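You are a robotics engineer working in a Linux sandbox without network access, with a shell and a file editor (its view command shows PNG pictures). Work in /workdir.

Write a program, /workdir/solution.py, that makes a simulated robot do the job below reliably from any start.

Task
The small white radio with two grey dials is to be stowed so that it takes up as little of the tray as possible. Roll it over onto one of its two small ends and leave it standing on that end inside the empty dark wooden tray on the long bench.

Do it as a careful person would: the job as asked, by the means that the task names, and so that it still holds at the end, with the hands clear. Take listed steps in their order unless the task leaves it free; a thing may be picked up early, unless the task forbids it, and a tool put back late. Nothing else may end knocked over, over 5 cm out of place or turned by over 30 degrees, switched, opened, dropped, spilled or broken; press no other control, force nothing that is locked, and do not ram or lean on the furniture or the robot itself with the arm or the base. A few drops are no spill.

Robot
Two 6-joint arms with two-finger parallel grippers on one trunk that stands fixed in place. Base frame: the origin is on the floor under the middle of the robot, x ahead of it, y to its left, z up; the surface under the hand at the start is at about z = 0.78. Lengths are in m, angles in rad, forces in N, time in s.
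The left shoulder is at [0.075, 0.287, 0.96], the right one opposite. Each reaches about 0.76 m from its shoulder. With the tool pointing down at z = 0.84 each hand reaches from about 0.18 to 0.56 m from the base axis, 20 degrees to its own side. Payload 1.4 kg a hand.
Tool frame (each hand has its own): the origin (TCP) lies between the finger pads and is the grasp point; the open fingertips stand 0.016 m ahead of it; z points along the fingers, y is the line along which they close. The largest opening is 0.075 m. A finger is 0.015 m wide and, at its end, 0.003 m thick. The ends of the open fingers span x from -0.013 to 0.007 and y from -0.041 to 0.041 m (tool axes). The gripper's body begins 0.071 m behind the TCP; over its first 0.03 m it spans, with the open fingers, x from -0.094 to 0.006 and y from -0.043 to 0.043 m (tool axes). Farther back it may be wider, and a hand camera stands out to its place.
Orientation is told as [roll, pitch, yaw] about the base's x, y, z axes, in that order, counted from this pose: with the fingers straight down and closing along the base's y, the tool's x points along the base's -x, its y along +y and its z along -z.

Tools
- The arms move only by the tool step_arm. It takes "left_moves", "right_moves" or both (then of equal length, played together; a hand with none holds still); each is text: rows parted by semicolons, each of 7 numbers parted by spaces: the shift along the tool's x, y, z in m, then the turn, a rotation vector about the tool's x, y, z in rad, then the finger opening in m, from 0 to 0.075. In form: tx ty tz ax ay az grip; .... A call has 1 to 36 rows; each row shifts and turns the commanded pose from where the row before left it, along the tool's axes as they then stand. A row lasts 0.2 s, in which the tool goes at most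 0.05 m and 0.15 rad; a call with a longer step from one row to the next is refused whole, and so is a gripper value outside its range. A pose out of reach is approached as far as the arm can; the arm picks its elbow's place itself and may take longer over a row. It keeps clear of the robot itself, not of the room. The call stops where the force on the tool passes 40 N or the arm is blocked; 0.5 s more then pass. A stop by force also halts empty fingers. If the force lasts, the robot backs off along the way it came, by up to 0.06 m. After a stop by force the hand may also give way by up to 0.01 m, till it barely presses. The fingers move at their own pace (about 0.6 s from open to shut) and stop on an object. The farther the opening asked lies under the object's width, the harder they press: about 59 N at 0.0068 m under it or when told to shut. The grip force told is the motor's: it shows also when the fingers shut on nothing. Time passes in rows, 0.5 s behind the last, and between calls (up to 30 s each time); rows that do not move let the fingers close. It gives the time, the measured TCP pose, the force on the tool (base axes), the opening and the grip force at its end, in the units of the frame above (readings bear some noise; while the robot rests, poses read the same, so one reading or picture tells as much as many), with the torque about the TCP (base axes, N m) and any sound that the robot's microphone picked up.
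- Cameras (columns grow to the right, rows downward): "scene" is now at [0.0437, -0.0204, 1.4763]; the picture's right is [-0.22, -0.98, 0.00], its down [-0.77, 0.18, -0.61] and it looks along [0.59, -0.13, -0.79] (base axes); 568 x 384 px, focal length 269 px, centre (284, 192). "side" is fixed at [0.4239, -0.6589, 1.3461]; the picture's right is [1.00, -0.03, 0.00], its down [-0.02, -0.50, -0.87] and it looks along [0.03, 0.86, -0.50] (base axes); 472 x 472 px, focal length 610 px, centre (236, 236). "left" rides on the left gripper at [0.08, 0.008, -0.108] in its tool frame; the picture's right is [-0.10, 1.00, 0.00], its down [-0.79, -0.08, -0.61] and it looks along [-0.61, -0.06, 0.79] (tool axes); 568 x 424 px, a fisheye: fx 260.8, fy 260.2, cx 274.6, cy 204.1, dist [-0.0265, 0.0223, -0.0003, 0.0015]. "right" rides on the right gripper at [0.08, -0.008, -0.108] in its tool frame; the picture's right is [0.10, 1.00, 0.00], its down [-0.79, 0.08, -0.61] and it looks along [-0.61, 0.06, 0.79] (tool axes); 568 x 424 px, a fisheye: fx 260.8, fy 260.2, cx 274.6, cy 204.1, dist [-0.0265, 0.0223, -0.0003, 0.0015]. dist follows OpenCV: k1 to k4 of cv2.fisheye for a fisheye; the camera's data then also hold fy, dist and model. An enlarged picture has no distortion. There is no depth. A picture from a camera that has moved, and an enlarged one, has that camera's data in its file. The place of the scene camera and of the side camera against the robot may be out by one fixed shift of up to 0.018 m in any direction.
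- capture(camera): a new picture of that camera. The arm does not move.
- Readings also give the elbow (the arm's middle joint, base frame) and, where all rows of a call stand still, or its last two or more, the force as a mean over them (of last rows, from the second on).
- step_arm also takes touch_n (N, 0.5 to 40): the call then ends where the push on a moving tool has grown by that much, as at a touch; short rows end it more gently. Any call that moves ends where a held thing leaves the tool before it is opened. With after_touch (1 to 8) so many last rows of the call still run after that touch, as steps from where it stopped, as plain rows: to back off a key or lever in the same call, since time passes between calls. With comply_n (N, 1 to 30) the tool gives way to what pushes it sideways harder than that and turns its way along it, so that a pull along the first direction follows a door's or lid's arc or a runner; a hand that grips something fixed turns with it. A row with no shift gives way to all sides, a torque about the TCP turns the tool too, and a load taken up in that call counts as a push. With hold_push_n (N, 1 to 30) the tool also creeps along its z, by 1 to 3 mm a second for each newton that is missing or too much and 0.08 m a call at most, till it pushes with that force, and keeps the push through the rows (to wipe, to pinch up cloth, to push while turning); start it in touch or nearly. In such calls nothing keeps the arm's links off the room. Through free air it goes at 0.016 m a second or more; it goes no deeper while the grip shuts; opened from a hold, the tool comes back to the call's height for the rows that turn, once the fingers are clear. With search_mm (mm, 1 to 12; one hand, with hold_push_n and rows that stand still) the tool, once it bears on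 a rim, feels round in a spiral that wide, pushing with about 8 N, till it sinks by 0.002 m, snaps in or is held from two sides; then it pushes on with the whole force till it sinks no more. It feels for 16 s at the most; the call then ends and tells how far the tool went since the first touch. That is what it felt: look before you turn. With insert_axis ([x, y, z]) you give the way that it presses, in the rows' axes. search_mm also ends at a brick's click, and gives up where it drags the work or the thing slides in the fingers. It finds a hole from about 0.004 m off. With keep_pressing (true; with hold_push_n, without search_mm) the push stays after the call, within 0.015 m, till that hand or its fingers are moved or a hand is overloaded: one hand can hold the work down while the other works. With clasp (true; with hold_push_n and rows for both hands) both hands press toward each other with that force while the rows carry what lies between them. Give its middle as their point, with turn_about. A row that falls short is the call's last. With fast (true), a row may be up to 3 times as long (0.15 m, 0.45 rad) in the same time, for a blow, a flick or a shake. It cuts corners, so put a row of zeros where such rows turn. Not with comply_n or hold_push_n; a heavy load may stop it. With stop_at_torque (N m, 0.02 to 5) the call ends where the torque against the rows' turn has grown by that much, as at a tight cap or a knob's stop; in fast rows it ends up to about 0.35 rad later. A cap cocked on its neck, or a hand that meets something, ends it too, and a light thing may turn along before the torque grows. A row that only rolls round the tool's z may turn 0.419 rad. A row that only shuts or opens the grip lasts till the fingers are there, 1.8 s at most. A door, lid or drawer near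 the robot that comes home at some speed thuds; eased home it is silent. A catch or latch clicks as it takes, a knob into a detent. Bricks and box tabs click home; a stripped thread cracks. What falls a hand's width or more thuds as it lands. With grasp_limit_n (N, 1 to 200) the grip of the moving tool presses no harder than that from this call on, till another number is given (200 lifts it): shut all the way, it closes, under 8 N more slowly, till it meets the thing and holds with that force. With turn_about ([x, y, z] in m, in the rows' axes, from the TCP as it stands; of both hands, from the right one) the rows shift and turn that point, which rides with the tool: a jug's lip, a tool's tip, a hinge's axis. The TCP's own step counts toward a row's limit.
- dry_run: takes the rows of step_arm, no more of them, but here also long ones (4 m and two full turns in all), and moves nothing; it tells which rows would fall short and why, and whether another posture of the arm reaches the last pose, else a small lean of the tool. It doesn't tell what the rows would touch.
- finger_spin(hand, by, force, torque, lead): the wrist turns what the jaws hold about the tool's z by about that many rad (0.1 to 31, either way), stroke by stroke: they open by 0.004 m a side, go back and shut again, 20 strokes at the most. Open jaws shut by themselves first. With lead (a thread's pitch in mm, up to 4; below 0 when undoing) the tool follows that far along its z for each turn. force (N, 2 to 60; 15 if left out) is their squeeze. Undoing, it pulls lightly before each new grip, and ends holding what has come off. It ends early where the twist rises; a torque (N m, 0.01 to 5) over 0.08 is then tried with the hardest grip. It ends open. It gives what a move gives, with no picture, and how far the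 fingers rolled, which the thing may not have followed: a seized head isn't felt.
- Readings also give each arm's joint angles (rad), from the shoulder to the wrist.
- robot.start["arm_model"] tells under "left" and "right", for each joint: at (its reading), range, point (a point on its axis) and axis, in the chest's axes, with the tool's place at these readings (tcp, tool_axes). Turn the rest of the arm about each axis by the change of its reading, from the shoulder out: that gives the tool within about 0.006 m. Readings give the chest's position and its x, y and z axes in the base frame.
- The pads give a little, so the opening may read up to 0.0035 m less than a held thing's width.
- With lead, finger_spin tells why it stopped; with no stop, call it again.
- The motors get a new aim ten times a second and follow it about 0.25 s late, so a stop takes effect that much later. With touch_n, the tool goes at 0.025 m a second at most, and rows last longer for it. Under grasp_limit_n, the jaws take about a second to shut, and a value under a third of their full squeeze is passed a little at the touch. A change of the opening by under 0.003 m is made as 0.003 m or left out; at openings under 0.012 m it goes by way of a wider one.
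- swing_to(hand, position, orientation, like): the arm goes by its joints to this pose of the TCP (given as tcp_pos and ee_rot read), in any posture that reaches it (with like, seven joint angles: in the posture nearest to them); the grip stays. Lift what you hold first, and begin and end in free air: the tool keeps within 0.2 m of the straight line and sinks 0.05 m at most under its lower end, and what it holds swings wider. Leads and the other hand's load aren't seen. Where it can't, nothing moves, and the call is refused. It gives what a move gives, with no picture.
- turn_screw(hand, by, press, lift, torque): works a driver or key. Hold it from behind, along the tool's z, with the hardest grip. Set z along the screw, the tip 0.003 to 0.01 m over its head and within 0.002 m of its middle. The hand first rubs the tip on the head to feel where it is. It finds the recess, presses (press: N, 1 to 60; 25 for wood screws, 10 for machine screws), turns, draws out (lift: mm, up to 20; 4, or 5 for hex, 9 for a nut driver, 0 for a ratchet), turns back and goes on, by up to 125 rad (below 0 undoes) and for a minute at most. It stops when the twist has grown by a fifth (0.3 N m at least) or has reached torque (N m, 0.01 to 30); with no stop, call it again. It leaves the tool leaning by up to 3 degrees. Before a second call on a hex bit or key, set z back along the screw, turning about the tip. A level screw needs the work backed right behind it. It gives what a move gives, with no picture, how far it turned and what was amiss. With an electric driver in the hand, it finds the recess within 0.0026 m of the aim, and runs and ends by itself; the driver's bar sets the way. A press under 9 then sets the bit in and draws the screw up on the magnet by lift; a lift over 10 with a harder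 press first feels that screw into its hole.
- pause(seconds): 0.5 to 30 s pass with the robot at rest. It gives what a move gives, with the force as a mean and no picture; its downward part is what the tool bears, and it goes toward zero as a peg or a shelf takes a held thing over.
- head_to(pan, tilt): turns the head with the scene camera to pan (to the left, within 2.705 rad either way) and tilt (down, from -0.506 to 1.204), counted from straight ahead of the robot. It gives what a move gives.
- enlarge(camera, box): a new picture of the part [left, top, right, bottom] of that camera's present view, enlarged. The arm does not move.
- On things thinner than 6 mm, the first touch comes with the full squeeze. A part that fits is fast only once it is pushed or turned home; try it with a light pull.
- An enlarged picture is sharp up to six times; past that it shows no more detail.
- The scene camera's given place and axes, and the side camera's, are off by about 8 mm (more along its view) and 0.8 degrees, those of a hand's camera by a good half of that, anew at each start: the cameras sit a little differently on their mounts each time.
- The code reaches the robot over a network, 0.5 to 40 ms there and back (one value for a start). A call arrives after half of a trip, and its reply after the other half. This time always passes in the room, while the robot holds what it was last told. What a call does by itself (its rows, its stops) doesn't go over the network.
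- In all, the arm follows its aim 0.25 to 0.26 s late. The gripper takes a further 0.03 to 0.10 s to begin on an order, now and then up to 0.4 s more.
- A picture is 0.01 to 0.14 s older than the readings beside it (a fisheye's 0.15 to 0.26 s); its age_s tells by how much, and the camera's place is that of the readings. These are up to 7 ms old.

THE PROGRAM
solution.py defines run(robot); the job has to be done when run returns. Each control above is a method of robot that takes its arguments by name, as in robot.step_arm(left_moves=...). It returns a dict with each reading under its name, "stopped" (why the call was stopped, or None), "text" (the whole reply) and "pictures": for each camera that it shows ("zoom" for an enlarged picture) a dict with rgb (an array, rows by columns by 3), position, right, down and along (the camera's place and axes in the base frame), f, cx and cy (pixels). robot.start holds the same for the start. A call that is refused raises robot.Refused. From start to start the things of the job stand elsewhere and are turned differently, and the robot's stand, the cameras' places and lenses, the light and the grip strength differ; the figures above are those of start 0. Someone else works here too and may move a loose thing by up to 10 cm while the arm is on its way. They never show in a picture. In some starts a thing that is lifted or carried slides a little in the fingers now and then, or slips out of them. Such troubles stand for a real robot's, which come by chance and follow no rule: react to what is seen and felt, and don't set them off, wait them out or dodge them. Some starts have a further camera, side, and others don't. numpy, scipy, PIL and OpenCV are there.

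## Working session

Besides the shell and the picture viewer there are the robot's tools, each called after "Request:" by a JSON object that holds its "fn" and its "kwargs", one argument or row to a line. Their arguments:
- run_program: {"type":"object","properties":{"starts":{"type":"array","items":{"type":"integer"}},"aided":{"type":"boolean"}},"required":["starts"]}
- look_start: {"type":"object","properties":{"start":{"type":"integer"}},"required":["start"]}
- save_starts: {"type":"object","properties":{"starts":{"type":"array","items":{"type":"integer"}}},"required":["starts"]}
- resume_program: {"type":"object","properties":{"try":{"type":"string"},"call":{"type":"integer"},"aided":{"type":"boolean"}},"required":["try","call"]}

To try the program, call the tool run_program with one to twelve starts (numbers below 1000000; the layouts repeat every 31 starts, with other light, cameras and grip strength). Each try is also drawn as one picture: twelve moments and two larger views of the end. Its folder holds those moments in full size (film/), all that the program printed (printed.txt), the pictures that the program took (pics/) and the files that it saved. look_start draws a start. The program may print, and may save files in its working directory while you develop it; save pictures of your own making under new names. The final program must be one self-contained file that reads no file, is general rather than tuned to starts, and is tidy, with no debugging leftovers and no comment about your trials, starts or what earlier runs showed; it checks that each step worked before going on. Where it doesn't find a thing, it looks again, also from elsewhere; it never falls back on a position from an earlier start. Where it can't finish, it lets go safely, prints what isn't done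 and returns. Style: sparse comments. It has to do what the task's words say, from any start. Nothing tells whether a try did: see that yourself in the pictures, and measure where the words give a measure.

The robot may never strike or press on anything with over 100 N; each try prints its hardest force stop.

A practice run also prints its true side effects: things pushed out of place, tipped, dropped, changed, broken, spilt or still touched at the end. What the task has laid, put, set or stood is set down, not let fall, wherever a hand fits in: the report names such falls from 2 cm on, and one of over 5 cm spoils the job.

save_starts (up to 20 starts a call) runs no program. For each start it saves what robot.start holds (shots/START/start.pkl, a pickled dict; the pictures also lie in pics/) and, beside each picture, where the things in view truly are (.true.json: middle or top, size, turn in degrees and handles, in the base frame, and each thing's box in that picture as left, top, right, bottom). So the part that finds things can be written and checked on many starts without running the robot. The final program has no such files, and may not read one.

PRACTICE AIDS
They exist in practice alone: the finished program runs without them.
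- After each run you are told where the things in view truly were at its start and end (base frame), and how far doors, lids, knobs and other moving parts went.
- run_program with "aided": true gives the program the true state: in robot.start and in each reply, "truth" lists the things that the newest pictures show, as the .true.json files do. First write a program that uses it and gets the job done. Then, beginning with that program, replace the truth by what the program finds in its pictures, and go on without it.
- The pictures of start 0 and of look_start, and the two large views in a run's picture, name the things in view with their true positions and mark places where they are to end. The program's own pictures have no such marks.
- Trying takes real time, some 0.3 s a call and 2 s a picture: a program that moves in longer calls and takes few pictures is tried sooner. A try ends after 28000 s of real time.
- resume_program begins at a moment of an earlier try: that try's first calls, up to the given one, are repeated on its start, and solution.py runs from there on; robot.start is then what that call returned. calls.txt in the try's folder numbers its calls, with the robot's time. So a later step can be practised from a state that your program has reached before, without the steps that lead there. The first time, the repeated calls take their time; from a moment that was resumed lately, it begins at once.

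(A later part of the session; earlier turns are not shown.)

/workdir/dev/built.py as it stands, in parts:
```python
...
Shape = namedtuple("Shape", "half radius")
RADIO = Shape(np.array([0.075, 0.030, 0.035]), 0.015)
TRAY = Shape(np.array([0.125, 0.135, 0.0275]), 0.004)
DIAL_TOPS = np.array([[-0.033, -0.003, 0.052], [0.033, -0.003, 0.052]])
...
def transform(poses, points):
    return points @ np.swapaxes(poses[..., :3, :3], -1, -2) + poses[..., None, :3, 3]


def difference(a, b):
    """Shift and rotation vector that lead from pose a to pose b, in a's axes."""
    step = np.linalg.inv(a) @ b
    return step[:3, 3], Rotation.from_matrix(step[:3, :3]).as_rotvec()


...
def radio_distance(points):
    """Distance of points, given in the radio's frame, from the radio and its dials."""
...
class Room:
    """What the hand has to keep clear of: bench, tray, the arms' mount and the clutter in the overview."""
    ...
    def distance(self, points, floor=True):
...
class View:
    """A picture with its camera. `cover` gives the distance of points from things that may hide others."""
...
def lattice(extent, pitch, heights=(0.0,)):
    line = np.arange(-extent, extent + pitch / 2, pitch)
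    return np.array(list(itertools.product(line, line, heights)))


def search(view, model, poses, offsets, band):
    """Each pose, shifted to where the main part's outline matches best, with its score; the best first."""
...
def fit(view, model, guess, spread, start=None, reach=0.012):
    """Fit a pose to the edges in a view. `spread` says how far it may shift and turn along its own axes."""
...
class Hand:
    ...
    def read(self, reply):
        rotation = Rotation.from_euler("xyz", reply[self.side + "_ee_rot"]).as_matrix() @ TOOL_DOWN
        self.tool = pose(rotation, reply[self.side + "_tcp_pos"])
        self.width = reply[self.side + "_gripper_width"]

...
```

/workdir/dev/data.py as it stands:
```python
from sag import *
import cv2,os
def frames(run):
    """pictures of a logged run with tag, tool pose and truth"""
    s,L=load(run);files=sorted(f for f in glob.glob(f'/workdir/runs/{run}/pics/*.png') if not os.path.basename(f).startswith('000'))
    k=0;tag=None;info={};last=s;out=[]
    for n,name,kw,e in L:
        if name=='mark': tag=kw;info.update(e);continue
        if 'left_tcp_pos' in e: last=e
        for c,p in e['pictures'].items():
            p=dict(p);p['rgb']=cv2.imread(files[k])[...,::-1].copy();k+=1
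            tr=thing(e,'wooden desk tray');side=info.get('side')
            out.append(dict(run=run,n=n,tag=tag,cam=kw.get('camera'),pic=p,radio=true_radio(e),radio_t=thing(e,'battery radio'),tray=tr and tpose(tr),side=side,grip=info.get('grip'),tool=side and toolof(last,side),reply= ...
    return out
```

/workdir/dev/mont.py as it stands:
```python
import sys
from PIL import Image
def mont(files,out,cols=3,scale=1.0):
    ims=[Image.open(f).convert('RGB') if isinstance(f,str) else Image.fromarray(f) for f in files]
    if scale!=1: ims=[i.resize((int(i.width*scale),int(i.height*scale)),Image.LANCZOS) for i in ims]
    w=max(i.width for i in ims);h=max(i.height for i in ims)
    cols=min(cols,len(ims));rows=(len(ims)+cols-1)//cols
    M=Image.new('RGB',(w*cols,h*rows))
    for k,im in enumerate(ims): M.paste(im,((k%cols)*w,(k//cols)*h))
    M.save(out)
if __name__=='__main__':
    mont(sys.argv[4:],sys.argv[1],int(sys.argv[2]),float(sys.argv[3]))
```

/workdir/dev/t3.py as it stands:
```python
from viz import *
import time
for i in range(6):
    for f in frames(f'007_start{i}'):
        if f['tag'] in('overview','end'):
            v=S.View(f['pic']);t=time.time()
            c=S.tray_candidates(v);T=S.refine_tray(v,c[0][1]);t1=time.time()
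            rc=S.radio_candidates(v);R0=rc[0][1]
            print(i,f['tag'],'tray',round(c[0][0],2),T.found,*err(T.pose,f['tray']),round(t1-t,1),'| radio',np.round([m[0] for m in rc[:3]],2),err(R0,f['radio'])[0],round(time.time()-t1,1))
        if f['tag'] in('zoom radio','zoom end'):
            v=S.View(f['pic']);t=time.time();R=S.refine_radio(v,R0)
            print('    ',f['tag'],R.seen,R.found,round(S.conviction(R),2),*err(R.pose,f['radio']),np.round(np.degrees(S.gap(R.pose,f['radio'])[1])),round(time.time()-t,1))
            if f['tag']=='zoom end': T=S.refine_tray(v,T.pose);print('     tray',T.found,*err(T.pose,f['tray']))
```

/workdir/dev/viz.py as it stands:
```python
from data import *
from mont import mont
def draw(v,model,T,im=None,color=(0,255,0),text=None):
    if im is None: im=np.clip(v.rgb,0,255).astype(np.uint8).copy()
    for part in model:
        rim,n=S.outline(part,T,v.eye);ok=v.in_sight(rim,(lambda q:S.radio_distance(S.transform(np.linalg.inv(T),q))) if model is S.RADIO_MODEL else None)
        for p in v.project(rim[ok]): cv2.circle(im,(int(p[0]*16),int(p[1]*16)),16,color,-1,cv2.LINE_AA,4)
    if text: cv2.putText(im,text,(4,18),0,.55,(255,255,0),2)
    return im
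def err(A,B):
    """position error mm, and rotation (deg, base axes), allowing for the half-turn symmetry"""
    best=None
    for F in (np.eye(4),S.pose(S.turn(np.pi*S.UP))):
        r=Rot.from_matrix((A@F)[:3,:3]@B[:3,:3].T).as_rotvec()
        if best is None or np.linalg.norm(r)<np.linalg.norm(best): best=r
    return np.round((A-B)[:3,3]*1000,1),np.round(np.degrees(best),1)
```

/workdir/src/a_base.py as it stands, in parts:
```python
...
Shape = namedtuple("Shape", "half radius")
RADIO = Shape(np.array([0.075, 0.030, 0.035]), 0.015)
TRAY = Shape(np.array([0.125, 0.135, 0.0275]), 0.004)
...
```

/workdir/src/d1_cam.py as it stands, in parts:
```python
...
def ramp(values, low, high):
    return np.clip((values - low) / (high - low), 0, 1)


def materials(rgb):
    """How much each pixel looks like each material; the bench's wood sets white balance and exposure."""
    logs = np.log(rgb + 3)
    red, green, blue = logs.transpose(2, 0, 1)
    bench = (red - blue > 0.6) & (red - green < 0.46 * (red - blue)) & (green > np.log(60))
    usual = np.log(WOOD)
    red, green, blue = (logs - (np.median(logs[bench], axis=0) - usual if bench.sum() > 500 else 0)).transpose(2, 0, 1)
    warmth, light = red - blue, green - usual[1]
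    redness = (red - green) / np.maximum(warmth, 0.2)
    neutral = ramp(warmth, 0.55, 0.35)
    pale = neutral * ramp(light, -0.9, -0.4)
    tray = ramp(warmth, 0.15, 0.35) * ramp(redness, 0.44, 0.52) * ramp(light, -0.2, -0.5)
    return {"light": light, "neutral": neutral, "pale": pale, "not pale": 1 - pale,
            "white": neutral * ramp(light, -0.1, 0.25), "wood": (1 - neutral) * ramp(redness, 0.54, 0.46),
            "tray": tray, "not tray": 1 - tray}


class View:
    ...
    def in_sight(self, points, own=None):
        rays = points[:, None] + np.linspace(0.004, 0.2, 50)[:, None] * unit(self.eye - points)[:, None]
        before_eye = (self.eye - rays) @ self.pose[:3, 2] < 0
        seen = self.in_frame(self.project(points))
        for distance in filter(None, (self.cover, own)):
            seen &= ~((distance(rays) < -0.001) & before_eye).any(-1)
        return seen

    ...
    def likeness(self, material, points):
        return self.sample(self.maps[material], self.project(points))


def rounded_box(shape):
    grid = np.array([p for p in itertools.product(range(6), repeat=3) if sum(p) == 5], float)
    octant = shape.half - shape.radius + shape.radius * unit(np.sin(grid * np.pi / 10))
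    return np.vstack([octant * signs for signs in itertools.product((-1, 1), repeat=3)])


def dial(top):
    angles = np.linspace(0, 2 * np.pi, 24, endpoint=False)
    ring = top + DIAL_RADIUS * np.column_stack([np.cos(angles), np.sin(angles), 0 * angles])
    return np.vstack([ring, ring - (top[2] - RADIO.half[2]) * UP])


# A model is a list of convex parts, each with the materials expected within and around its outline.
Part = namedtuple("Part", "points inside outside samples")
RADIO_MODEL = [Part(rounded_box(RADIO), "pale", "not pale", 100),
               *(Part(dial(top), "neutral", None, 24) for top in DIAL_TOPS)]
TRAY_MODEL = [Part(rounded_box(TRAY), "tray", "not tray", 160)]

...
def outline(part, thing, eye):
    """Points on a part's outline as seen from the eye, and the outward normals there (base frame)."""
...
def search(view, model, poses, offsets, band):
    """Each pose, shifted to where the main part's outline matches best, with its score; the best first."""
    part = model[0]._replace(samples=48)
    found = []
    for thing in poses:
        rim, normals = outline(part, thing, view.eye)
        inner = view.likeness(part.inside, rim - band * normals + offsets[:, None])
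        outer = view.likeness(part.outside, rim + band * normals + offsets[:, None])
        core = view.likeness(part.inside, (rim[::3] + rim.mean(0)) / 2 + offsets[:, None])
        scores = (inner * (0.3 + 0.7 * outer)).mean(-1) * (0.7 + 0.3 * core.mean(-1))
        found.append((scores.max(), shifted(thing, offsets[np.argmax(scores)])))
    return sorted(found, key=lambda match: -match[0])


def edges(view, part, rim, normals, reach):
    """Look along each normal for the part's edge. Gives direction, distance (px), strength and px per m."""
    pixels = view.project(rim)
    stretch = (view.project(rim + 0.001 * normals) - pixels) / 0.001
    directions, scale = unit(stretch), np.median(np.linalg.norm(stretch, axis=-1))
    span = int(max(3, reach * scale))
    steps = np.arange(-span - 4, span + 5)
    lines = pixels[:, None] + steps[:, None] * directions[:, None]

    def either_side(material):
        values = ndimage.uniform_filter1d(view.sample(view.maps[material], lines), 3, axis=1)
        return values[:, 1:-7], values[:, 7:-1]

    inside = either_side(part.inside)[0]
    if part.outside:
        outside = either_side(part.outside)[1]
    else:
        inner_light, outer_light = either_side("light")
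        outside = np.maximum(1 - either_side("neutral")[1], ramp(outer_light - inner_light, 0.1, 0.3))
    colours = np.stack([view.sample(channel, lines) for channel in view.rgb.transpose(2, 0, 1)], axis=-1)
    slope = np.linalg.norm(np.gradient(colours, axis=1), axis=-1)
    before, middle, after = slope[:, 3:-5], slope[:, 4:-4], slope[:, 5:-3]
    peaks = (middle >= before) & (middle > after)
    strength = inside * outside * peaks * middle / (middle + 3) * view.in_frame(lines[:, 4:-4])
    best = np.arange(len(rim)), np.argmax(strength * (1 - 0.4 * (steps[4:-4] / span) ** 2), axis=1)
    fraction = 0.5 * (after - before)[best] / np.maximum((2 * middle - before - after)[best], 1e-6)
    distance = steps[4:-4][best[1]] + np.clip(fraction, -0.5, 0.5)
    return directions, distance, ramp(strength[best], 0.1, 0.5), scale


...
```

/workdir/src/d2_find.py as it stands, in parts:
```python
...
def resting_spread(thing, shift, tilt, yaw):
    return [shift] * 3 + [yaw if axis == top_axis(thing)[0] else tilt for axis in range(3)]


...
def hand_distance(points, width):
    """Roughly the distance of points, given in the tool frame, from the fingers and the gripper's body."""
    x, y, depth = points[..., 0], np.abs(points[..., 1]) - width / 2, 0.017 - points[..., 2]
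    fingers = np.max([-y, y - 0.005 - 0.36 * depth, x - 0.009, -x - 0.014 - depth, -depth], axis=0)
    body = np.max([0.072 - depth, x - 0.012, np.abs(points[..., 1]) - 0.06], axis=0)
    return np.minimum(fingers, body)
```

View /workdir/dev/m3.png

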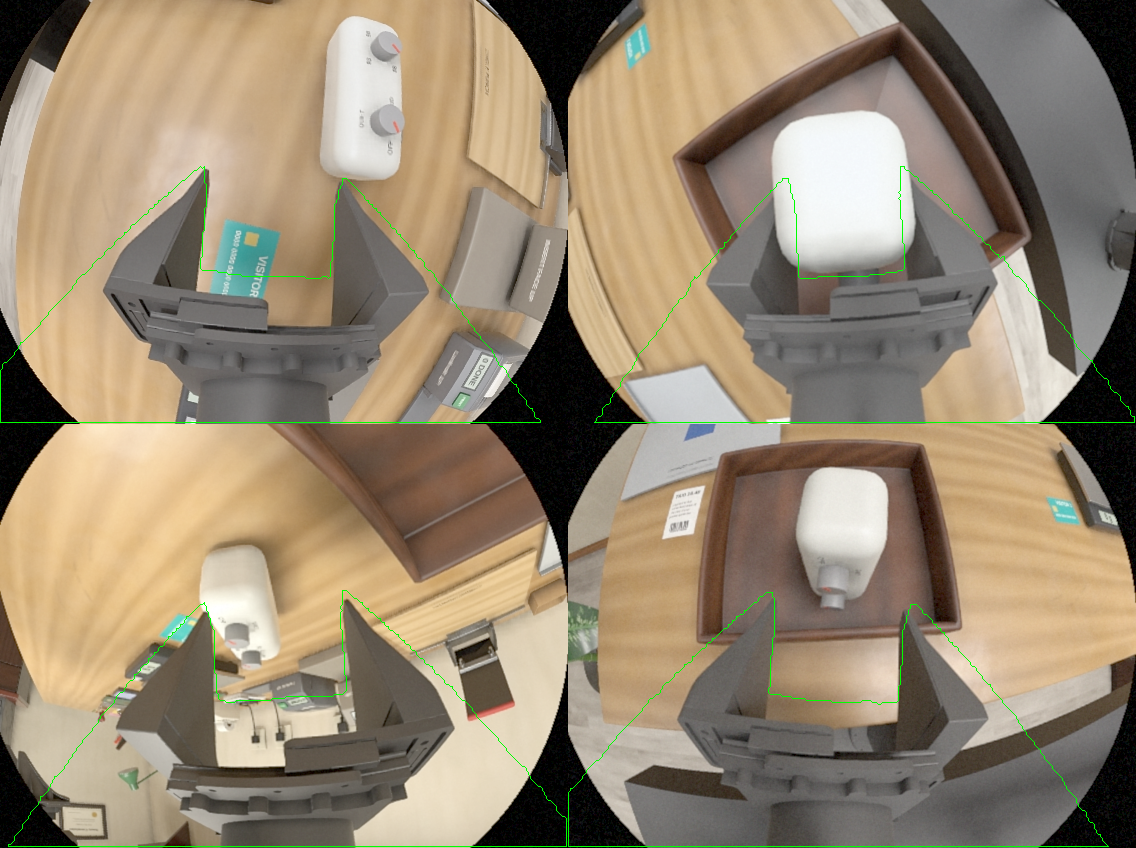

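```bash
cd /workdir; python - <<'EOF'
p='src/d2_find.py';s=open(p).read()
s=s.replace("""    fingers = np.max([-y, y - 0.005 - 0.36 * depth, x - 0.009, -x - 0.014 - depth, -depth], axis=0)
    body = np.max([0.072 - depth, x - 0.012, np.abs(points[..., 1]) - 0.06], axis=0)
""","""    fingers = np.max([-y, y - 0.005 - 0.36 * depth, x - 0.009, -x - 0.014 - depth, -depth, depth - 0.09], axis=0)
    body = np.max([0.083 - depth, x - 0.01, np.abs(points[..., 1]) - 0.055], axis=0)
""")
open(p,'w').write(s)
EOF
cd dev; cat > t5.py <<'EOF'
from viz import *
import time
ims=[]
for i in range(6):
    for f in frames(f'007_start{i}'):
        if f['cam']=='scene' or not f['side']: continue
        w=f['reply'][f['side']+'_gripper_width'];Ti=np.linalg.inv(f['tool'])
        hand=lambda p:S.hand_distance(S.transform(Ti,p),w)
        if f['tray'] is not None: tray=f['tray']
        room=S.Room(tray)
        if f['tag'] in('pre','near','at'):
            v=S.View(f['pic'],lambda p:np.minimum(hand(p),room.distance(p,False)-0.002));G=f['radio']
            if G is None: continue
            c=S.search(v,S.RADIO_MODEL,[G],S.lattice(.036,.006,(-.012,0,.012)),.005)[0]
            r=S.fit(v,S.RADIO_MODEL,G,S.resting_spread(G,.02,.04,.04),c[1])
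            d,a=S.difference(G,r.pose)
            print(i,f['tag'],round(c[0],2),r.seen,np.round(r.found,2),np.round(d*1000,1),np.round(np.degrees(a),1))
            if f['tag']=='near': ims.append(draw(v,S.RADIO_MODEL,r.pose))
        if f['tag'] in('lifted','over','low','down') and i!=4:
            v=S.View(f['pic'],hand);G=f['tool']@np.linalg.inv(f['grip'])
            r=S.fit(v,S.RADIO_MODEL,G,[.015,.004,.015,.02,.1,.02])
            d,a=S.difference(G,r.pose);line=f"{i} {f['tag']} {np.round(r.seen,2)} {np.round(r.found,2)} {np.round(d*1000,1)} {np.round(np.degrees(a),1)}"
            if f['tag']!='lifted':
                Ri=np.linalg.inv(r.pose);v.cover=lambda p:np.minimum(hand(p),S.radio_distance(S.transform(Ri,p))-0.003)
                c=S.search(v,S.TRAY_MODEL,[tray],S.lattice(.036,.006),.008)[0]
                T=S.fit(v,S.TRAY_MODEL,tray,S.resting_spread(tray,.03,.1,.1),c[1],0.02)
                rel=np.linalg.inv(T.pose)@r.pose;tr=np.linalg.inv(tray)@f['radio'];rd=np.linalg.inv(tray)@G
                ax=lambda M:np.round(np.degrees(M[:2,0]*np.sign(M[2,0])),1)
                line+=f" | tray {np.round(T.seen,2)} {np.round(T.found,2)} tilt est {ax(rel)} true {ax(tr)} read {ax(rd)} pos err {np.round((rel-tr)[:3,3]*1000,1)}"
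                if f['tag']=='low': ims.append(draw(v,S.TRAY_MODEL,T.pose,draw(v,S.RADIO_MODEL,r.pose,color=(255,0,0))))
            print(line)
mont(ims,'m4.png',4,.75)
EOF
python t5.py
```

```text
0 pre 0.73 [0.55   1.     0.5833] [0.51 0.71 0.15] [  8.2   3.5 -17.7] [ 0.1  3.4 -0.8]
0 near 0.63 [0.45   1.     0.4583] [0.39 0.6  0.36] [  9.9   4.2 -16.5] [ 0.3  2.5 -0.7]
0 at 0.35 [0.48   0.3333 0.    ] [0.27 0.01 0.  ] [ 5.8  0.6 13.2] [-0.1 -0.1  0.2]
0 lifted [1.   0.75 0.25] [0.68 0.41 0.22] [11.7 -1.  -7.7] [-0.2 -0.7 -0.1]
0 over [0.91 1.   0.25] [0.77 0.57 0.23] [10.5 -1.2 -9.3] [-0.3 -2.2 -0.2] | tray [0.51] [0.39] tilt est [-1.4  2.3] true [3.4 2.6] read [-0.5 -0.2] pos err [ 2.2 -0.6 -5.7]
0 low [0.91 1.   0.25] [0.77 0.66 0.2 ] [10.6 -0.7 -9.9] [-0.3 -2.2 -0.1] | tray [0.59] [0.59] tilt est [-0.8  2.5] true [3.9 2.6] read [0.2 0.1] pos err [ 2.5 -1.  -4.7]
0 down [0.91 1.   0.25] [0.76 0.57 0.21] [10.6 -1.  -9.6] [-0.3 -2.2 -0.1] | tray [0.6] [0.6] tilt est [-1.6  2. ] true [3.4 1.7] read [-0.8 -0.5] pos err [ 3.1 -0.3 -5.1]
1 pre 0.84 [0.94   1.     0.7083] [0.56 0.71 0.23] [ 11.6   0.7 -13.7] [ 4.5 -0.9  0.4]
1 near 0.84 [0.92 1.   0.5 ] [0.54 0.67 0.25] [  8.6  -2.6 -13.7] [3.5 2.3 0.2]
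1 at 0.84 [1.   0.75 0.  ] [0.7  0.17 0.  ] [14.1 -6.1 -5.4] [ 0.9 -1.7  0.2]
1 lifted [1.   0.71 0.  ] [0.59 0.34 0.  ] [ 11.8   0.5 -12.9] [0.4 2.5 0.3]
1 over [1.   0.75 0.  ] [0.89 0.29 0.  ] [  9.    1.2 -13.5] [ 1.7  1.9 -0.2] | tray [0.72] [0.71] tilt est [-2.6 -4.5] true [-4.9 -4.3] read [ 0.  -1.2] pos err [ 1.9 -3.6 -4.5]
1 low [1.   0.75 0.  ] [0.91 0.29 0.  ] [  9.    1.3 -13.4] [ 1.7  1.9 -0.3] | tray [0.78] [0.78] tilt est [-2.8 -3.2] true [-4.8 -3.7] read [-0.1 -0.4] pos err [-1.2 -0.6 -3.4]
1 down [1.   0.75 0.  ] [0.92 0.29 0.  ] [  9.3   0.8 -13.7] [ 1.8  1.8 -0.2] | tray [0.79] [0.76] tilt est [-2.2 -2.8] true [-4.  -2.8] read [0.4 0.1] pos err [-0.6 -0.3 -4.4]
2 pre 0.99 [1. 1. 1.] [0.95 0.92 0.68] [ 3.  -1.7 -8.1] [ 2.2 -0.1 -0.3]
2 pre 0.84 [0.92   0.5417 1.    ] [0.62 0.5  0.88] [-11.6   1.7   0.2] [ 0.5 -3.8  1.4]
2 near 0.83 [0.92 0.25 1.  ] [0.43 0.17 0.81] [-11.1   1.6   5.6] [1.3 0.9 0.6]
2 at 0.83 [1.     0.     0.5417] [0.54 0.   0.27] [-9.   1.2  5.6] [ 1.  -0.7  0.5]
2 lifted [1.   0.   0.62] [0.49 0.   0.46] [-8.9 -1.9 -1.6] [ 1.2  1.9 -0. ]
2 over [1.   0.   0.62] [0.64 0.   0.32] [-8.4 -0.4  3.9] [0.7 2.7 0.3] | tray [0.79] [0.46] tilt est [ 4.9 -7.1] true [ 4.2 -1.9] read [-0.3  0.3] pos err [-4.8 16.3  7.1]
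2 low [1.   0.   0.54] [0.51 0.   0.32] [-6.5 -0.1 -4.8] [ 0.5 -5.7 -0. ] | tray [0.66] [0.45] tilt est [-3.3 -2.7] true [ 4.2 -1.9] read [-0.3  0.1] pos err [ 2.3 22.2  7.3]
2 down [1.   0.   0.54] [0.52 0.   0.29] [-6.4 -0.  -5.9] [ 0.3 -6.7 -0.1] | tray [0.64] [0.45] tilt est [-5.4  2.3] true [ 2.9 -2. ] read [-1.2  0.4] pos err [ 9.1 -5.2 -1.2]
3 pre 0.78 [0.92   0.5417 1.    ] [0.56 0.51 0.66] [ 0.6 11.1 14. ] [ 1.  -0.8 -0.7]
3 near 0.87 [0.91   0.2917 1.    ] [0.46 0.25 1.  ] [-4.4  8.4 11.8] [ 1.9 -0.3  1.6]
3 at 0.92 [1. 0. 0.] [0.6 0.  0. ] [-1.9  8.8 10.6] [ 1.   0.1 -0.4]
3 lifted [1. 0. 0.] [0.72 0.   0.  ] [ 1.4 -2.2  5. ] [-0.1 -1.1 -0.2]
3 over [1. 0. 0.] [0.82 0.   0.  ] [ 3.9 -1.3  5.4] [ 0.1  1.  -0.1] | tray [0.36] [0.36] tilt est [-1.1 -3.8] true [-2.2 -4.3] read [0.3 0.1] pos err [-1.5  2.5 -3.7]
3 low [1. 0. 0.] [0.87 0.   0.  ] [ 3.8 -1.   6. ] [ 0.2  1.8 -0.1] | tray [0.59] [0.59] tilt est [-1.6 -3. ] true [-1.6 -3.5] read [0.3 0.6] pos err [-1.1  0.3 -2.3]
3 down [1. 0. 0.] [0.86 0.   0.  ] [ 4.  -1.   5.9] [ 0.2  1.8 -0.1] | tray [0.64] [0.64] tilt est [-1.6 -2.8] true [-2.3 -2.6] read [0.1 0.9] pos err [-0.2  0.  -3.9]
4 pre 0.85 [0.92  0.625 1.   ] [0.73 0.43 0.58] [-12.7   2.7 -16.8] [-2.5 -2.7 -2.8]
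4 near 0.53 [0.55   0.6667 1.    ] [0.48 0.25 0.63] [-10.5  -0.5 -10. ] [-3.1 -0.3 -2.1]
4 at 0.33 [0.53 0.   0.  ] [0.14 0.   0.  ] [-13.5   8.7  -3.2] [ 0.7  0.2 -0.6]
5 pre 0.94 [0.88 1.   1.  ] [0.87 0.92 0.92] [0.4 0.7 1.3] [-1.4  1.  -0.4]
5 pre 0.87 [0.92   1.     0.5417] [0.89 0.67 0.07] [ 0.8  0.7 -1.5] [-1.6  1.5 -0.8]
5 near 0.83 [0.92  1.    0.375] [0.78 1.   0.2 ] [2.3 2.4 0. ] [-1.8  1.  -0.7]
5 at 0.85 [1.     0.5833 0.    ] [0.67 0.28 0.  ] [3.3 7.  3.7] [-0.6  0.1  0.7]
5 lifted [1.   0.62 0.  ] [0.58 0.45 0.  ] [1.6 1.4 0.8] [-0.9  0.7  0.2]
5 over [1.   0.62 0.  ] [0.83 0.54 0.  ] [1.2 1.8 1.4] [-1.2  0.3  0.4] | tray [0.32] [0.32] tilt est [-0.7  2.6] true [-0.   3.5] read [-0.2  0.4] pos err [-0.1 -0.  -3.3]
5 low [1.   0.62 0.  ] [0.84 0.58 0.  ] [1.2 1.8 1.2] [-1.3  0.3  0.3] | tray [0.46] [0.46] tilt est [-0.3  2.1] true [0.5 2.6] read [0.3 0.2] pos err [-0.6  0.6 -3.4]
5 down [1.   0.67 0.  ] [0.86 0.62 0.  ] [1.3 1.5 1.2] [-1.3  0.3  0.3] | tray [0.54] [0.54] tilt est [-0.5  2.5] true [0.5 2.7] read [-0.   0.5] pos err [ 0.2 -0.4 -4.2]
```

View /workdir/dev/m4.png

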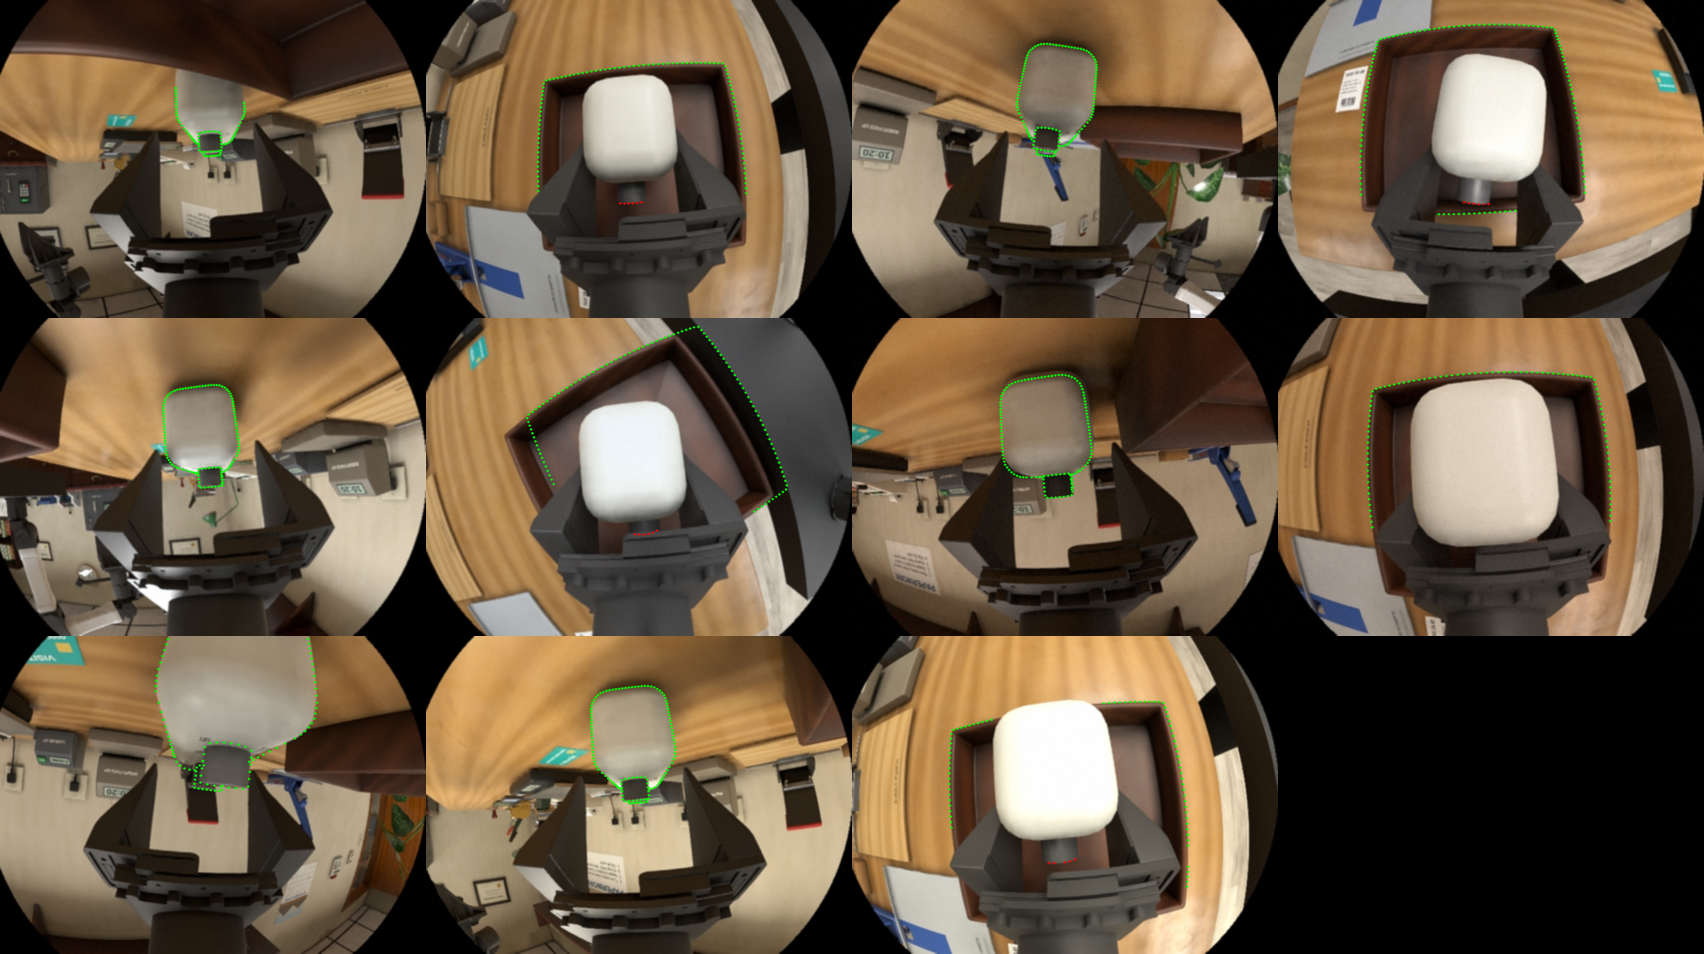

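```bash
cd /workdir; python - <<'EOF'
p='src/d1_cam.py';s=open(p).read()
s=s.replace("ramp(redness, 0.44, 0.52) * ramp(light, -0.2, -0.5)","ramp(redness, 0.44, 0.52) * ramp(light, -0.2, -0.5) * ramp(light, -2.6, -2.1)")
s=s.replace("pale = neutral * ramp(light, -0.9, -0.4)","pale = neutral * ramp(light, -0.7, -0.3)")
open(p,'w').write(s)
EOF
cd dev; cat > t6.py <<'EOF'
from viz import *
F=[f for i in (0,1,2,3,5) for f in frames(f'007_start{i}') if f['tag'] in('low','back') and f['cam']!='scene']
for f in F: f['v']=S.View(f['pic'])
def resid(v,part,T):
    rim,n=S.outline(part,T,v.eye);d,dist,st,sc=S.edges(v,part,rim,n,0.002)
    ok=(st>.5)&v.in_sight(rim);return np.sqrt(np.mean(np.minimum(dist[ok]**2,4))),ok.mean()
for r in (.011,.013,.015,.017,.019):
  for hz in (.034,.035,.036):
    part=S.Part(S.rounded_box(S.Shape(np.array([.075,.03,hz]),r)),'pale','not pale',100);out=[];rot=[]
    for f in F:
        v=f['v'];G=f['tool']@np.linalg.inv(f['grip']) if f['tag']=='low' else f['radio']
        st=S.search(v,[part],[G],S.lattice(.02,.004,(-.012,-.006,0,.006,.012)),.003)[0][1]
        T=S.fit(v,[part],G,[.02,.02,.02,.1,.1,.1],st).pose
        out.append(resid(v,part,T)[0])
        if f['tag']=='low': rot.append(np.degrees(S.difference(G,T)[1][1]))
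    print(r,hz,np.round(out,2),round(np.mean(out),3),np.round(rot,1))
EOF
python t6.py
```

```text
0.011 0.034 [1.02 0.86 1.28 0.75 1.11 1.31 1.62 1.01 1.49 0.89] 1.134 [ 0.1 -2.1 -0.7  0.9  2.3]
0.011 0.035 [1.34 0.93 1.34 0.82 1.15 1.19 1.45 1.03 1.2  1.04] 1.148 [-4.3 -1.8  2.2  1.9  1.1]
0.011 0.036 [1.16 1.08 1.28 0.93 1.22 1.17 1.4  1.   1.3  1.01] 1.155 [-1.  -0.7 -2.2  2.8 -0.9]
0.013 0.034 [1.02 0.59 1.13 0.62 1.24 1.31 1.57 0.89 1.48 0.74] 1.062 [ 0.5 -1.8 -0.8  1.1  2.1]
0.013 0.035 [1.07 0.69 1.17 0.64 1.33 1.26 1.43 0.89 1.29 0.86] 1.063 [-4.9 -1.6  2.1  1.7  1.3]
0.013 0.036 [1.09 0.81 1.35 0.74 1.28 1.26 1.4  1.01 1.38 1.01] 1.132 [-1.2 -1.  -1.1  2.6 -0.7]
0.015 0.034 [0.82 0.42 0.98 0.42 0.85 1.37 1.32 0.72 1.18 0.48] 0.856 [-2.7 -1.5 -1.3  0.7  2.3]
0.015 0.035 [0.74 0.42 0.82 0.37 0.96 1.39 1.06 0.69 1.05 0.56] 0.805 [-3.4 -1.   1.8  1.8  1.3]
0.015 0.036 [0.89 0.6  1.06 0.47 0.92 1.37 1.28 0.8  1.26 0.78] 0.941 [-1.1 -0.9 -0.8  2.6 -0.9]
0.017 0.034 [0.81 0.3  1.02 0.35 0.38 1.28 0.88 0.78 0.72 0.37] 0.689 [-1.7 -0.6 -1.9  0.2  3.8]
0.017 0.035 [0.43 0.18 0.34 0.19 0.34 1.41 0.4  0.68 0.45 0.39] 0.481 [0.9 3.4 1.7 1.9 1.3]
0.017 0.036 [0.67 0.42 0.82 0.23 0.76 1.17 1.11 0.72 1.01 0.56] 0.746 [ 0.3 -0.4  3.6  3.5 -1.4]
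0.019 0.034 [1.01 0.41 0.83 0.5  0.79 0.19 1.01 0.94 0.79 0.59] 0.705 [-0.5  6.1 -2.6  0.1  3.1]
0.019 0.035 [0.51 0.36 0.57 0.32 0.55 0.13 0.81 0.81 0.57 0.45] 0.51 [2.6 3.5 1.3 1.5 1.7]
0.019 0.036 [0.48 0.35 0.92 0.26 0.75 1.3  1.28 0.77 1.11 0.5 ] 0.773 [ 2.6 -0.2  2.7  3.3 -0.4]
```

```bash
cd /workdir; sed -i 's/RADIO = Shape(np.array(\[0.075, 0.030, 0.035\]), 0.015)/RADIO = Shape(np.array([0.075, 0.030, 0.035]), 0.018)/' src/a_base.py; cd dev; python t3.py | grep -v '^[0-9] end' | cut -c1-130; python t5.py | grep -E 'pre|near|lifted|low'
```

```text
0 overview tray 0.93 [0.7665] [-8.6 -7.7 -2.3] [0.1 0.4 0.5] 0.1 | radio [0.91 0.72 0.65] [-0. -9. -5.] 0.6
     zoom radio [1. 1. 1.] [0.966  0.9583 0.9949] 1.25 [-8.1 -6.8  0. ] [-0.1  0.5  0.5] 1.0 0.6
     zoom end [1.    0.625 0.625] [0.9369 0.625  0.5417] 1.1 [-10.7  -9.1   3.6] [-0.1  0.6  0.2] 1.0 0.6
     tray [0.7404] [-10.3  -8.2   1.8] [-0.   0.9  0.6]
1 overview tray 0.87 [0.8965] [ 17.7  -7.4 -12.2] [-0.1  0.1 -0.6] 0.1 | radio [0.98 0.95 0.66] [13. -8.  0.] 0.6
     zoom radio [0.94 1.   1.  ] [0.91   0.9481 0.9167] 1.18 [15.4 -8.8 -7.8] [-0.3 -0.   0.2] 0.0 0.6
     zoom end [1.    0.375 0.   ] [0.887  0.1067 0.    ] 0.88 [13.8 -7.6 -6.1] [   0.2   -0.4 -179.7] 180.0 0.5
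     tray [0.7056] [ 17.9  -7.1 -10.8] [-0.3  0.2 -0.6]
2 overview tray 0.97 [0.8679] [ 7.   0.5 -0.7] [ 0.3  0.4 -0.3] 0.1 | radio [0.96 0.65 0.65] [10. -5. -5.] 0.5
     zoom radio [0.95 1.   1.  ] [0.9162 0.9583 0.9023] 1.18 [ 5.5 -0.   0.4] [-0.   0.3  0.1] 0.0 0.6
     zoom end [1.     0.2917 0.5   ] [0.9058 0.2192 0.3612] 0.97 [ 4.3 -0.9  4.2] [ 0.1  0.4 -0.2] 0.0 0.5
     tray [0.7712] [ 4.9 -0.2  3.2] [0.2 0.7 0. ]
3 overview tray 0.97 [0.8576] [0.5 0.4 0.6] [-0.   0.1  0.5] 0.1 | radio [0.97 0.95 0.69] [-34.   7.  40.] 0.6
     zoom radio [1. 1. 1.] [1.     0.9462 0.8804] 1.26 [1.5 1.2 2.9] [-0.3 -0.1  0. ] 0.0 0.6
     zoom end [1.     0.625  0.6667] [0.9183 0.6216 0.5833] 1.09 [1.1 0.7 0.9] [-0.3  0.1  0.2] 0.0 0.5
     tray [0.7445] [0.9 0.9 1. ] [-0.2  0.1  0.5]
4 overview tray 0.89 [0.8903] [-5.6  7.9  0.5] [ 0.1  0.3 -0.1] 0.2 | radio [0.98 0.96 0.64] [-7.  5.  0.] 0.6
     zoom radio [1. 1. 1.] [0.98   0.9276 0.9583] 1.25 [-6.6  7.5  0.9] [ 0.5  0.3 -0.1] 1.0 0.6
     zoom end [0.94 1.   1.  ] [0.7952 0.9486 0.8932] 1.06 [-7.   6.1  4.6] [ 0.2  0.1 -0.2] 0.0 0.5
     tray [0.8285] [-5.8  7.8  2.4] [0.3 0.2 0. ]
5 overview tray 0.98 [0.9865] [-7.6  1.2 14.3] [ 0.   0.1 -0.3] 0.1 | radio [0.97 0.93 0.68] [ 4. -2.  0.] 0.6
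     zoom radio [1. 1. 1.] [0.98   0.9224 1.    ] 1.26 [-10.7  -0.3  18. ] [ 0.   0.2 -0.6] 1.0 0.6
     zoom end [1.     0.5417 0.5   ] [0.9284 0.5    0.4167] 1.05 [-9.3 -0.3 17.6] [-0.   0.3 -0.8] 1.0 0.5
     tray [0.8249] [-8.9  1.2 16.5] [-0.1 -0.1 -0.3]
0 pre 0.69 [0.55   1.     0.5833] [0.52 0.67 0.13] [  3.9   3.7 -15.2] [ 0.1  2.7 -0.9]
0 near 0.58 [0.47   1.     0.4583] [0.43 0.62 0.15] [  7.1   4.2 -14.4] [ 0.2  3.1 -0.7]
0 lifted [1.   0.75 0.25] [0.61 0.43 0.21] [ 7.6 -0.9 -7.9] [-0.2 -0.6 -0.1]
0 low [0.92 1.   0.25] [0.77 0.63 0.17] [  7.2  -0.5 -12.7] [-0.   1.3 -0.1] | tray [0.59] [0.59] tilt est [2.6 2.5] true [3.9 2.6] read [0.2 0.1] pos err [-0.2 -0.6 -1.3]
1 pre 0.84 [0.95   1.     0.6667] [0.61 0.65 0.2 ] [  7.7  -1.4 -12.5] [ 2.4 -0.3 -1.1]
1 near 0.83 [0.92   1.     0.4583] [0.63 0.73 0.25] [  7.9  -2.8 -13. ] [ 3.7  2.7 -0.1]
1 lifted [0.91 1.   0.  ] [0.65 0.42 0.  ] [ 8.   0.2 -9.3] [ 0.7 -0.4  0. ]
1 low [1.   0.71 0.  ] [0.94 0.29 0.  ] [  5.5   1.2 -15.7] [ 1.9  5.3 -0.3] | tray [0.78] [0.78] tilt est [-6.1 -2.8] true [-4.8 -3.7] read [-0.1 -0.4] pos err [ 1.  -1.   0.2]
2 pre 0.99 [0.95 1.   1.  ] [0.91 0.91 0.96] [ 1.9 -0.4 -4.8] [ 2.3 -0.4 -0.3]
2 pre 0.8 [0.92   0.5833 1.    ] [0.62 0.23 0.62] [-6.2  2.3  5.7] [1.1 1.  0.6]
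2 near 0.85 [0.92 0.25 1.  ] [0.45 0.18 0.73] [-12.2   1.    5.9] [0.4 0.8 0.9]
2 lifted [1.   0.   0.62] [0.49 0.   0.46] [-6.3 -1.9 -3.2] [1.1 0.  0. ]
2 low [1.   0.   0.62] [0.54 0.   0.36] [-5.1 -0.4  2.6] [0.8 1.1 0.2] | tray [0.64] [0.63] tilt est [ 2.8 -1.1] true [ 4.2 -1.9] read [-0.3  0.1] pos err [ 0.6 -2.   0.4]
3 pre 0.81 [0.92   0.5417 1.    ] [0.57 0.5  0.62] [ 2.6 11.1 14.2] [ 1.2 -0.8 -0.7]
3 near 0.89 [0.91 0.25 1.  ] [0.52 0.25 1.  ] [-1.7  8.5 11.5] [ 2.  -0.5  1.5]
3 lifted [1. 0. 0.] [0.68 0.   0.  ] [ 5.8 -2.2  7.1] [ 0.   1.9 -0.2]
3 low [1. 0. 0.] [0.89 0.   0.  ] [ 7.2 -1.2  5.9] [ 0.1  1.6 -0.2] | tray [0.59] [0.59] tilt est [-1.5 -2.9] true [-1.6 -3.5] read [0.3 0.6] pos err [-1.1  0.3  1. ]
4 pre 0.89 [0.91  0.625 1.   ] [0.68 0.41 0.62] [ -8.4   2.7 -15.7] [-2.7 -2.8 -2.9]
4 near 0.54 [0.55  0.625 1.   ] [0.5  0.28 0.54] [-7.9  0.2 -9.2] [-3.1 -1.3 -2.8]
5 pre 0.91 [0.88 1.   1.  ] [0.86 0.92 1.  ] [-4.2  1.5  3.6] [-1.7  1.1 -0.6]
5 pre 0.9 [0.92   1.     0.5833] [0.9  0.67 0.08] [-3.7  0.8  0.7] [-1.8  1.  -0.8]
5 near 0.85 [0.92   1.     0.5417] [0.73 0.79 0.33] [-2.   3.2  1. ] [-1.6  1.5  0.1]
5 lifted [1.   0.62 0.  ] [0.61 0.5  0.  ] [-2.6  1.4 -1.1] [-1.3  2.8  0.2]
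5 low [1.   0.54 0.  ] [0.88 0.54 0.  ] [-1.9  1.8 -0.4] [-1.4  2.4  0.1] | tray [0.47] [0.47] tilt est [1.7 2.2] true [0.5 2.6] read [0.3 0.2] pos err [-2.2  0.7 -0.3]
```

```bash
cd /workdir; python - <<'EOF'
p='src/d1_cam.py';s=open(p).read()
old=s[s.index("    inside = either_side(part.inside)[0]"):s.index("    colours = np.stack")]
new='''    inner_light, outer_light = either_side("light")
    inside, outside = either_side(part.material)
    contrast = ramp(part.brightness * (inner_light - outer_light), 0.1, 0.35)
    outside = np.maximum(1 - outside, contrast)
'''
s=s.replace(old,new)
s=s.replace('''# A model is a list of convex parts, each with the materials expected within and around its outline.
Part = namedtuple("Part", "points inside outside samples")
RADIO_MODEL = [Part(rounded_box(RADIO), "pale", "not pale", 100),
               *(Part(dial(top), "neutral", None, 24) for top in DIAL_TOPS)]
TRAY_MODEL = [Part(rounded_box(TRAY), "tray", "not tray", 160)]''','''# A model is a list of convex parts; `brightness` tells if a part is lighter or darker than what is around it.
Part = namedtuple("Part", "points material brightness samples")
RADIO_MODEL = [Part(rounded_box(RADIO), "pale", 1, 100), *(Part(dial(top), "neutral", -1, 24) for top in DIAL_TOPS)]
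TRAY_MODEL = [Part(rounded_box(TRAY), "tray", 0, 160)]''')
s=s.replace('''        inner = view.likeness(part.inside, rim - band * normals + offsets[:, None])
        outer = view.likeness(part.outside, rim + band * normals + offsets[:, None])
        core = view.likeness(part.inside, (rim[::3] + rim.mean(0)) / 2 + offsets[:, None])
        scores = (inner * (0.3 + 0.7 * outer)).mean(-1)''','''        inner = view.likeness(part.material, rim - band * normals + offsets[:, None])
        outer = view.likeness(part.material, rim + band * normals + offsets[:, None])
        core = view.likeness(part.material, (rim[::3] + rim.mean(0)) / 2 + offsets[:, None])
        scores = (inner * (1 - 0.7 * outer)).mean(-1)''')
s=s.replace('''"pale": pale, "not pale": 1 - pale,
            "white": neutral * ramp(light, -0.1, 0.25), "wood": (1 - neutral) * ramp(redness, 0.54, 0.46),
            "tray": tray, "not tray": 1 - tray}''','''"pale": pale, "white": neutral * ramp(light, -0.1, 0.25),
            "wood": (1 - neutral) * ramp(redness, 0.54, 0.46), "tray": tray}''')
open(p,'w').write(s)
EOF
cd dev; python t5.py | grep -E 'pre|near|low'; cat > t7.py <<'EOF'
from viz import *
for i in (0,1,2,3,5):
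    for f in frames(f'007_start{i}'):
        if f['tag'] in('down','open','back') and f['cam']!='scene':
            w=f['reply'][f['side']+'_gripper_width'];Ti=np.linalg.inv(f['tool'])
            hand=lambda p:S.hand_distance(S.transform(Ti,p),w)
            v=S.View(f['pic'],hand);G=f['radio']
            st=S.search(v,S.RADIO_MODEL,[G],S.lattice(.03,.004,(-.012,-.006,0,.006,.012)),.003)[0][1]
            r=S.fit(v,S.RADIO_MODEL,G,[.02,.02,.02,.1,.1,.1],st)
            print(i,f['tag'],np.round(r.found,2),'seen in tool',np.round((Ti@r.pose)[:3,3]*1000,1),'tool read',np.round(f['tool'][:3,3],4),'true in read tool',np.round((Ti@G)[:3,3]*1000,1))
EOF
python t7.py
```

```text
0 pre 0.69 [0.55   1.     0.5833] [0.55 0.67 0.13] [  3.8   3.6 -15.3] [ 0.   2.9 -0.9]
0 near 0.58 [0.47   1.     0.4583] [0.47 0.62 0.14] [  7.1   4.1 -14.4] [ 0.2  3.  -0.8]
0 low [1.   0.75 0.25] [0.77 0.66 0.15] [  6.9  -0.5 -13.2] [ 0.   2.1 -0. ] | tray [0.59] [0.59] tilt est [3.5 2.5] true [3.9 2.6] read [0.2 0.1] pos err [-0.7 -0.6 -1. ]
1 pre 0.84 [0.95   1.     0.6667] [0.67 0.66 0.14] [  7.9  -0.9 -12.8] [ 2.9 -0.1 -0.6]
1 near 0.83 [0.92   1.     0.4583] [0.72 0.69 0.25] [  8.3  -3.5 -13.8] [ 2.8  3.6 -0.4]
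1 low [1.   0.71 0.  ] [0.99 0.29 0.  ] [  5.5   1.2 -15.6] [ 1.9  5.3 -0.3] | tray [0.78] [0.78] tilt est [-6.  -2.8] true [-4.8 -3.7] read [-0.1 -0.4] pos err [ 1.  -1.   0.2]
2 pre 0.99 [0.95 1.   1.  ] [0.91 0.9  0.96] [ 1.9 -0.4 -4.8] [ 2.3 -0.4 -0.4]
2 pre 0.8 [0.92   0.5417 1.    ] [0.75 0.19 0.38] [-9.8  2.6  7.8] [1.  0.1 0.4]
2 near 0.85 [0.92   0.2917 1.    ] [0.59 0.21 0.74] [-12.8   1.6   6.3] [0.9 1.5 0.4]
2 low [1.   0.   0.62] [0.93 0.   0.38] [-5.4 -0.2  3. ] [1.1 1.4 0.1] | tray [0.64] [0.63] tilt est [ 3.  -1.3] true [ 4.2 -1.9] read [-0.3  0.1] pos err [ 0.4 -1.6  0.1]
3 pre 0.81 [0.91   0.5417 1.    ] [0.71 0.5  0.62] [ 1.9 11.1 14.3] [ 1.2  0.1 -0.6]
3 near 0.89 [0.91   0.2917 1.    ] [0.52 0.25 1.  ] [-2.3  8.6 11.7] [ 2.1 -0.2  1.7]
3 low [1. 0. 0.] [1. 0. 0.] [ 7.2 -1.2  5.9] [ 0.1  1.7 -0.2] | tray [0.59] [0.59] tilt est [-1.5 -2.9] true [-1.6 -3.5] read [0.3 0.6] pos err [-1.1  0.3  1. ]
4 pre 0.89 [0.91  0.625 1.   ] [0.69 0.43 0.58] [-10.7   2.9 -15.9] [-2.3 -3.  -2.9]
4 near 0.6 [0.55  0.625 1.   ] [0.51 0.29 0.54] [-7.9  0.2 -9.2] [-3.1 -1.3 -2.7]
5 pre 0.91 [0.88 1.   1.  ] [0.86 0.91 1.  ] [-4.2  1.5  3.6] [-1.7  1.1 -0.6]
5 pre 0.9 [0.92   1.     0.5417] [0.78 0.42 0.07] [-0.2  0.9  0.9] [-1.3  1.3 -0.9]
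5 near 0.85 [0.92  1.    0.375] [0.79 0.83 0.13] [-1.9  2.5  1.6] [-1.9  0.8 -0.7]
5 low [1.   0.58 0.  ] [0.99 0.58 0.  ] [-1.9  1.8 -0.4] [-1.4  2.4  0.1] | tray [0.47] [0.47] tilt est [1.7 2.3] true [0.5 2.6] read [0.3 0.2] pos err [-2.2  0.7 -0.3]
0 down [0.75 0.7  0.2 ] seen in tool [-21.5  -0.9  45.7] tool read [0.4494 0.1049 0.8989] true in read tool [-18.    2.2  34. ]
0 open [0.77 0.88 0.29] seen in tool [-21.5  -2.2  48.4] tool read [0.4493 0.1049 0.8989] true in read tool [-19.3   0.2  36.9]
0 back [0.91 0.21 0.62] seen in tool [-14.4  -1.8 124.7] tool read [0.4471 0.1641 0.95  ] true in read tool [-12.9  -4.  114.7]
1 down [0.99 0.33 0.04] seen in tool [-4.3 -1.2 32.1] tool read [0.3805 0.1503 0.8805] true in read tool [-9.9 -7.4 14.8]
1 open [0.91 0.24 0.  ] seen in tool [-5.4 -3.  38.5] tool read [0.381  0.1507 0.8818] true in read tool [-11.5  -9.5  20.8]
1 back [0.92 0.21 0.17] seen in tool [  3.   -1.1 111.5] tool read [0.3239 0.1594 0.933 ] true in read tool [ -5.8 -12.   97.7]
2 down [0.96 0.   0.46] seen in tool [-26.6  -1.   25.9] tool read [0.3126 0.1189 0.8982] true in read tool [-27.8   0.1  25.1]
2 open [0.96 0.   0.24] seen in tool [-24.2  -1.3  27.6] tool read [0.3125 0.1197 0.8972] true in read tool [-29.7  -1.5  24.8]
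2 back [0.18 0.25 0.  ] seen in tool [-15.   19.2 100.5] tool read [0.3294 0.1707 0.9592] true in read tool [-28.9  -4.1 107. ]
3 down [1. 0. 0.] seen in tool [-3.6  1.6  0.3] tool read [0.4513 0.1287 0.8703] true in read tool [-10.2  -2.5   2.3]
3 open [1.   0.   0.08] seen in tool [-3.5  3.2  4.2] tool read [0.4498 0.129  0.8703] true in read tool [-10.3  -1.2   6.1]
3 back [0.79 0.39 0.34] seen in tool [-0.5 -3.4 78.3] tool read [0.4477 0.1823 0.9258] true in read tool [-5.  -4.9 82.8]
5 down [1.   0.62 0.  ] seen in tool [-9.6  1.  15.9] tool read [0.4513 0.1783 0.8834] true in read tool [-9.2  3.5 22.4]
5 open [1.   0.58 0.08] seen in tool [-11.3  -1.8  16.7] tool read [0.4507 0.1781 0.8836] true in read tool [-11.   -0.2  23.8]
5 back [0.87 0.41 0.54] seen in tool [-9.7 -1.9 95.1] tool read [0.4506 0.2355 0.9396] true in read tool [-11.1  -1.2 103.9]
```

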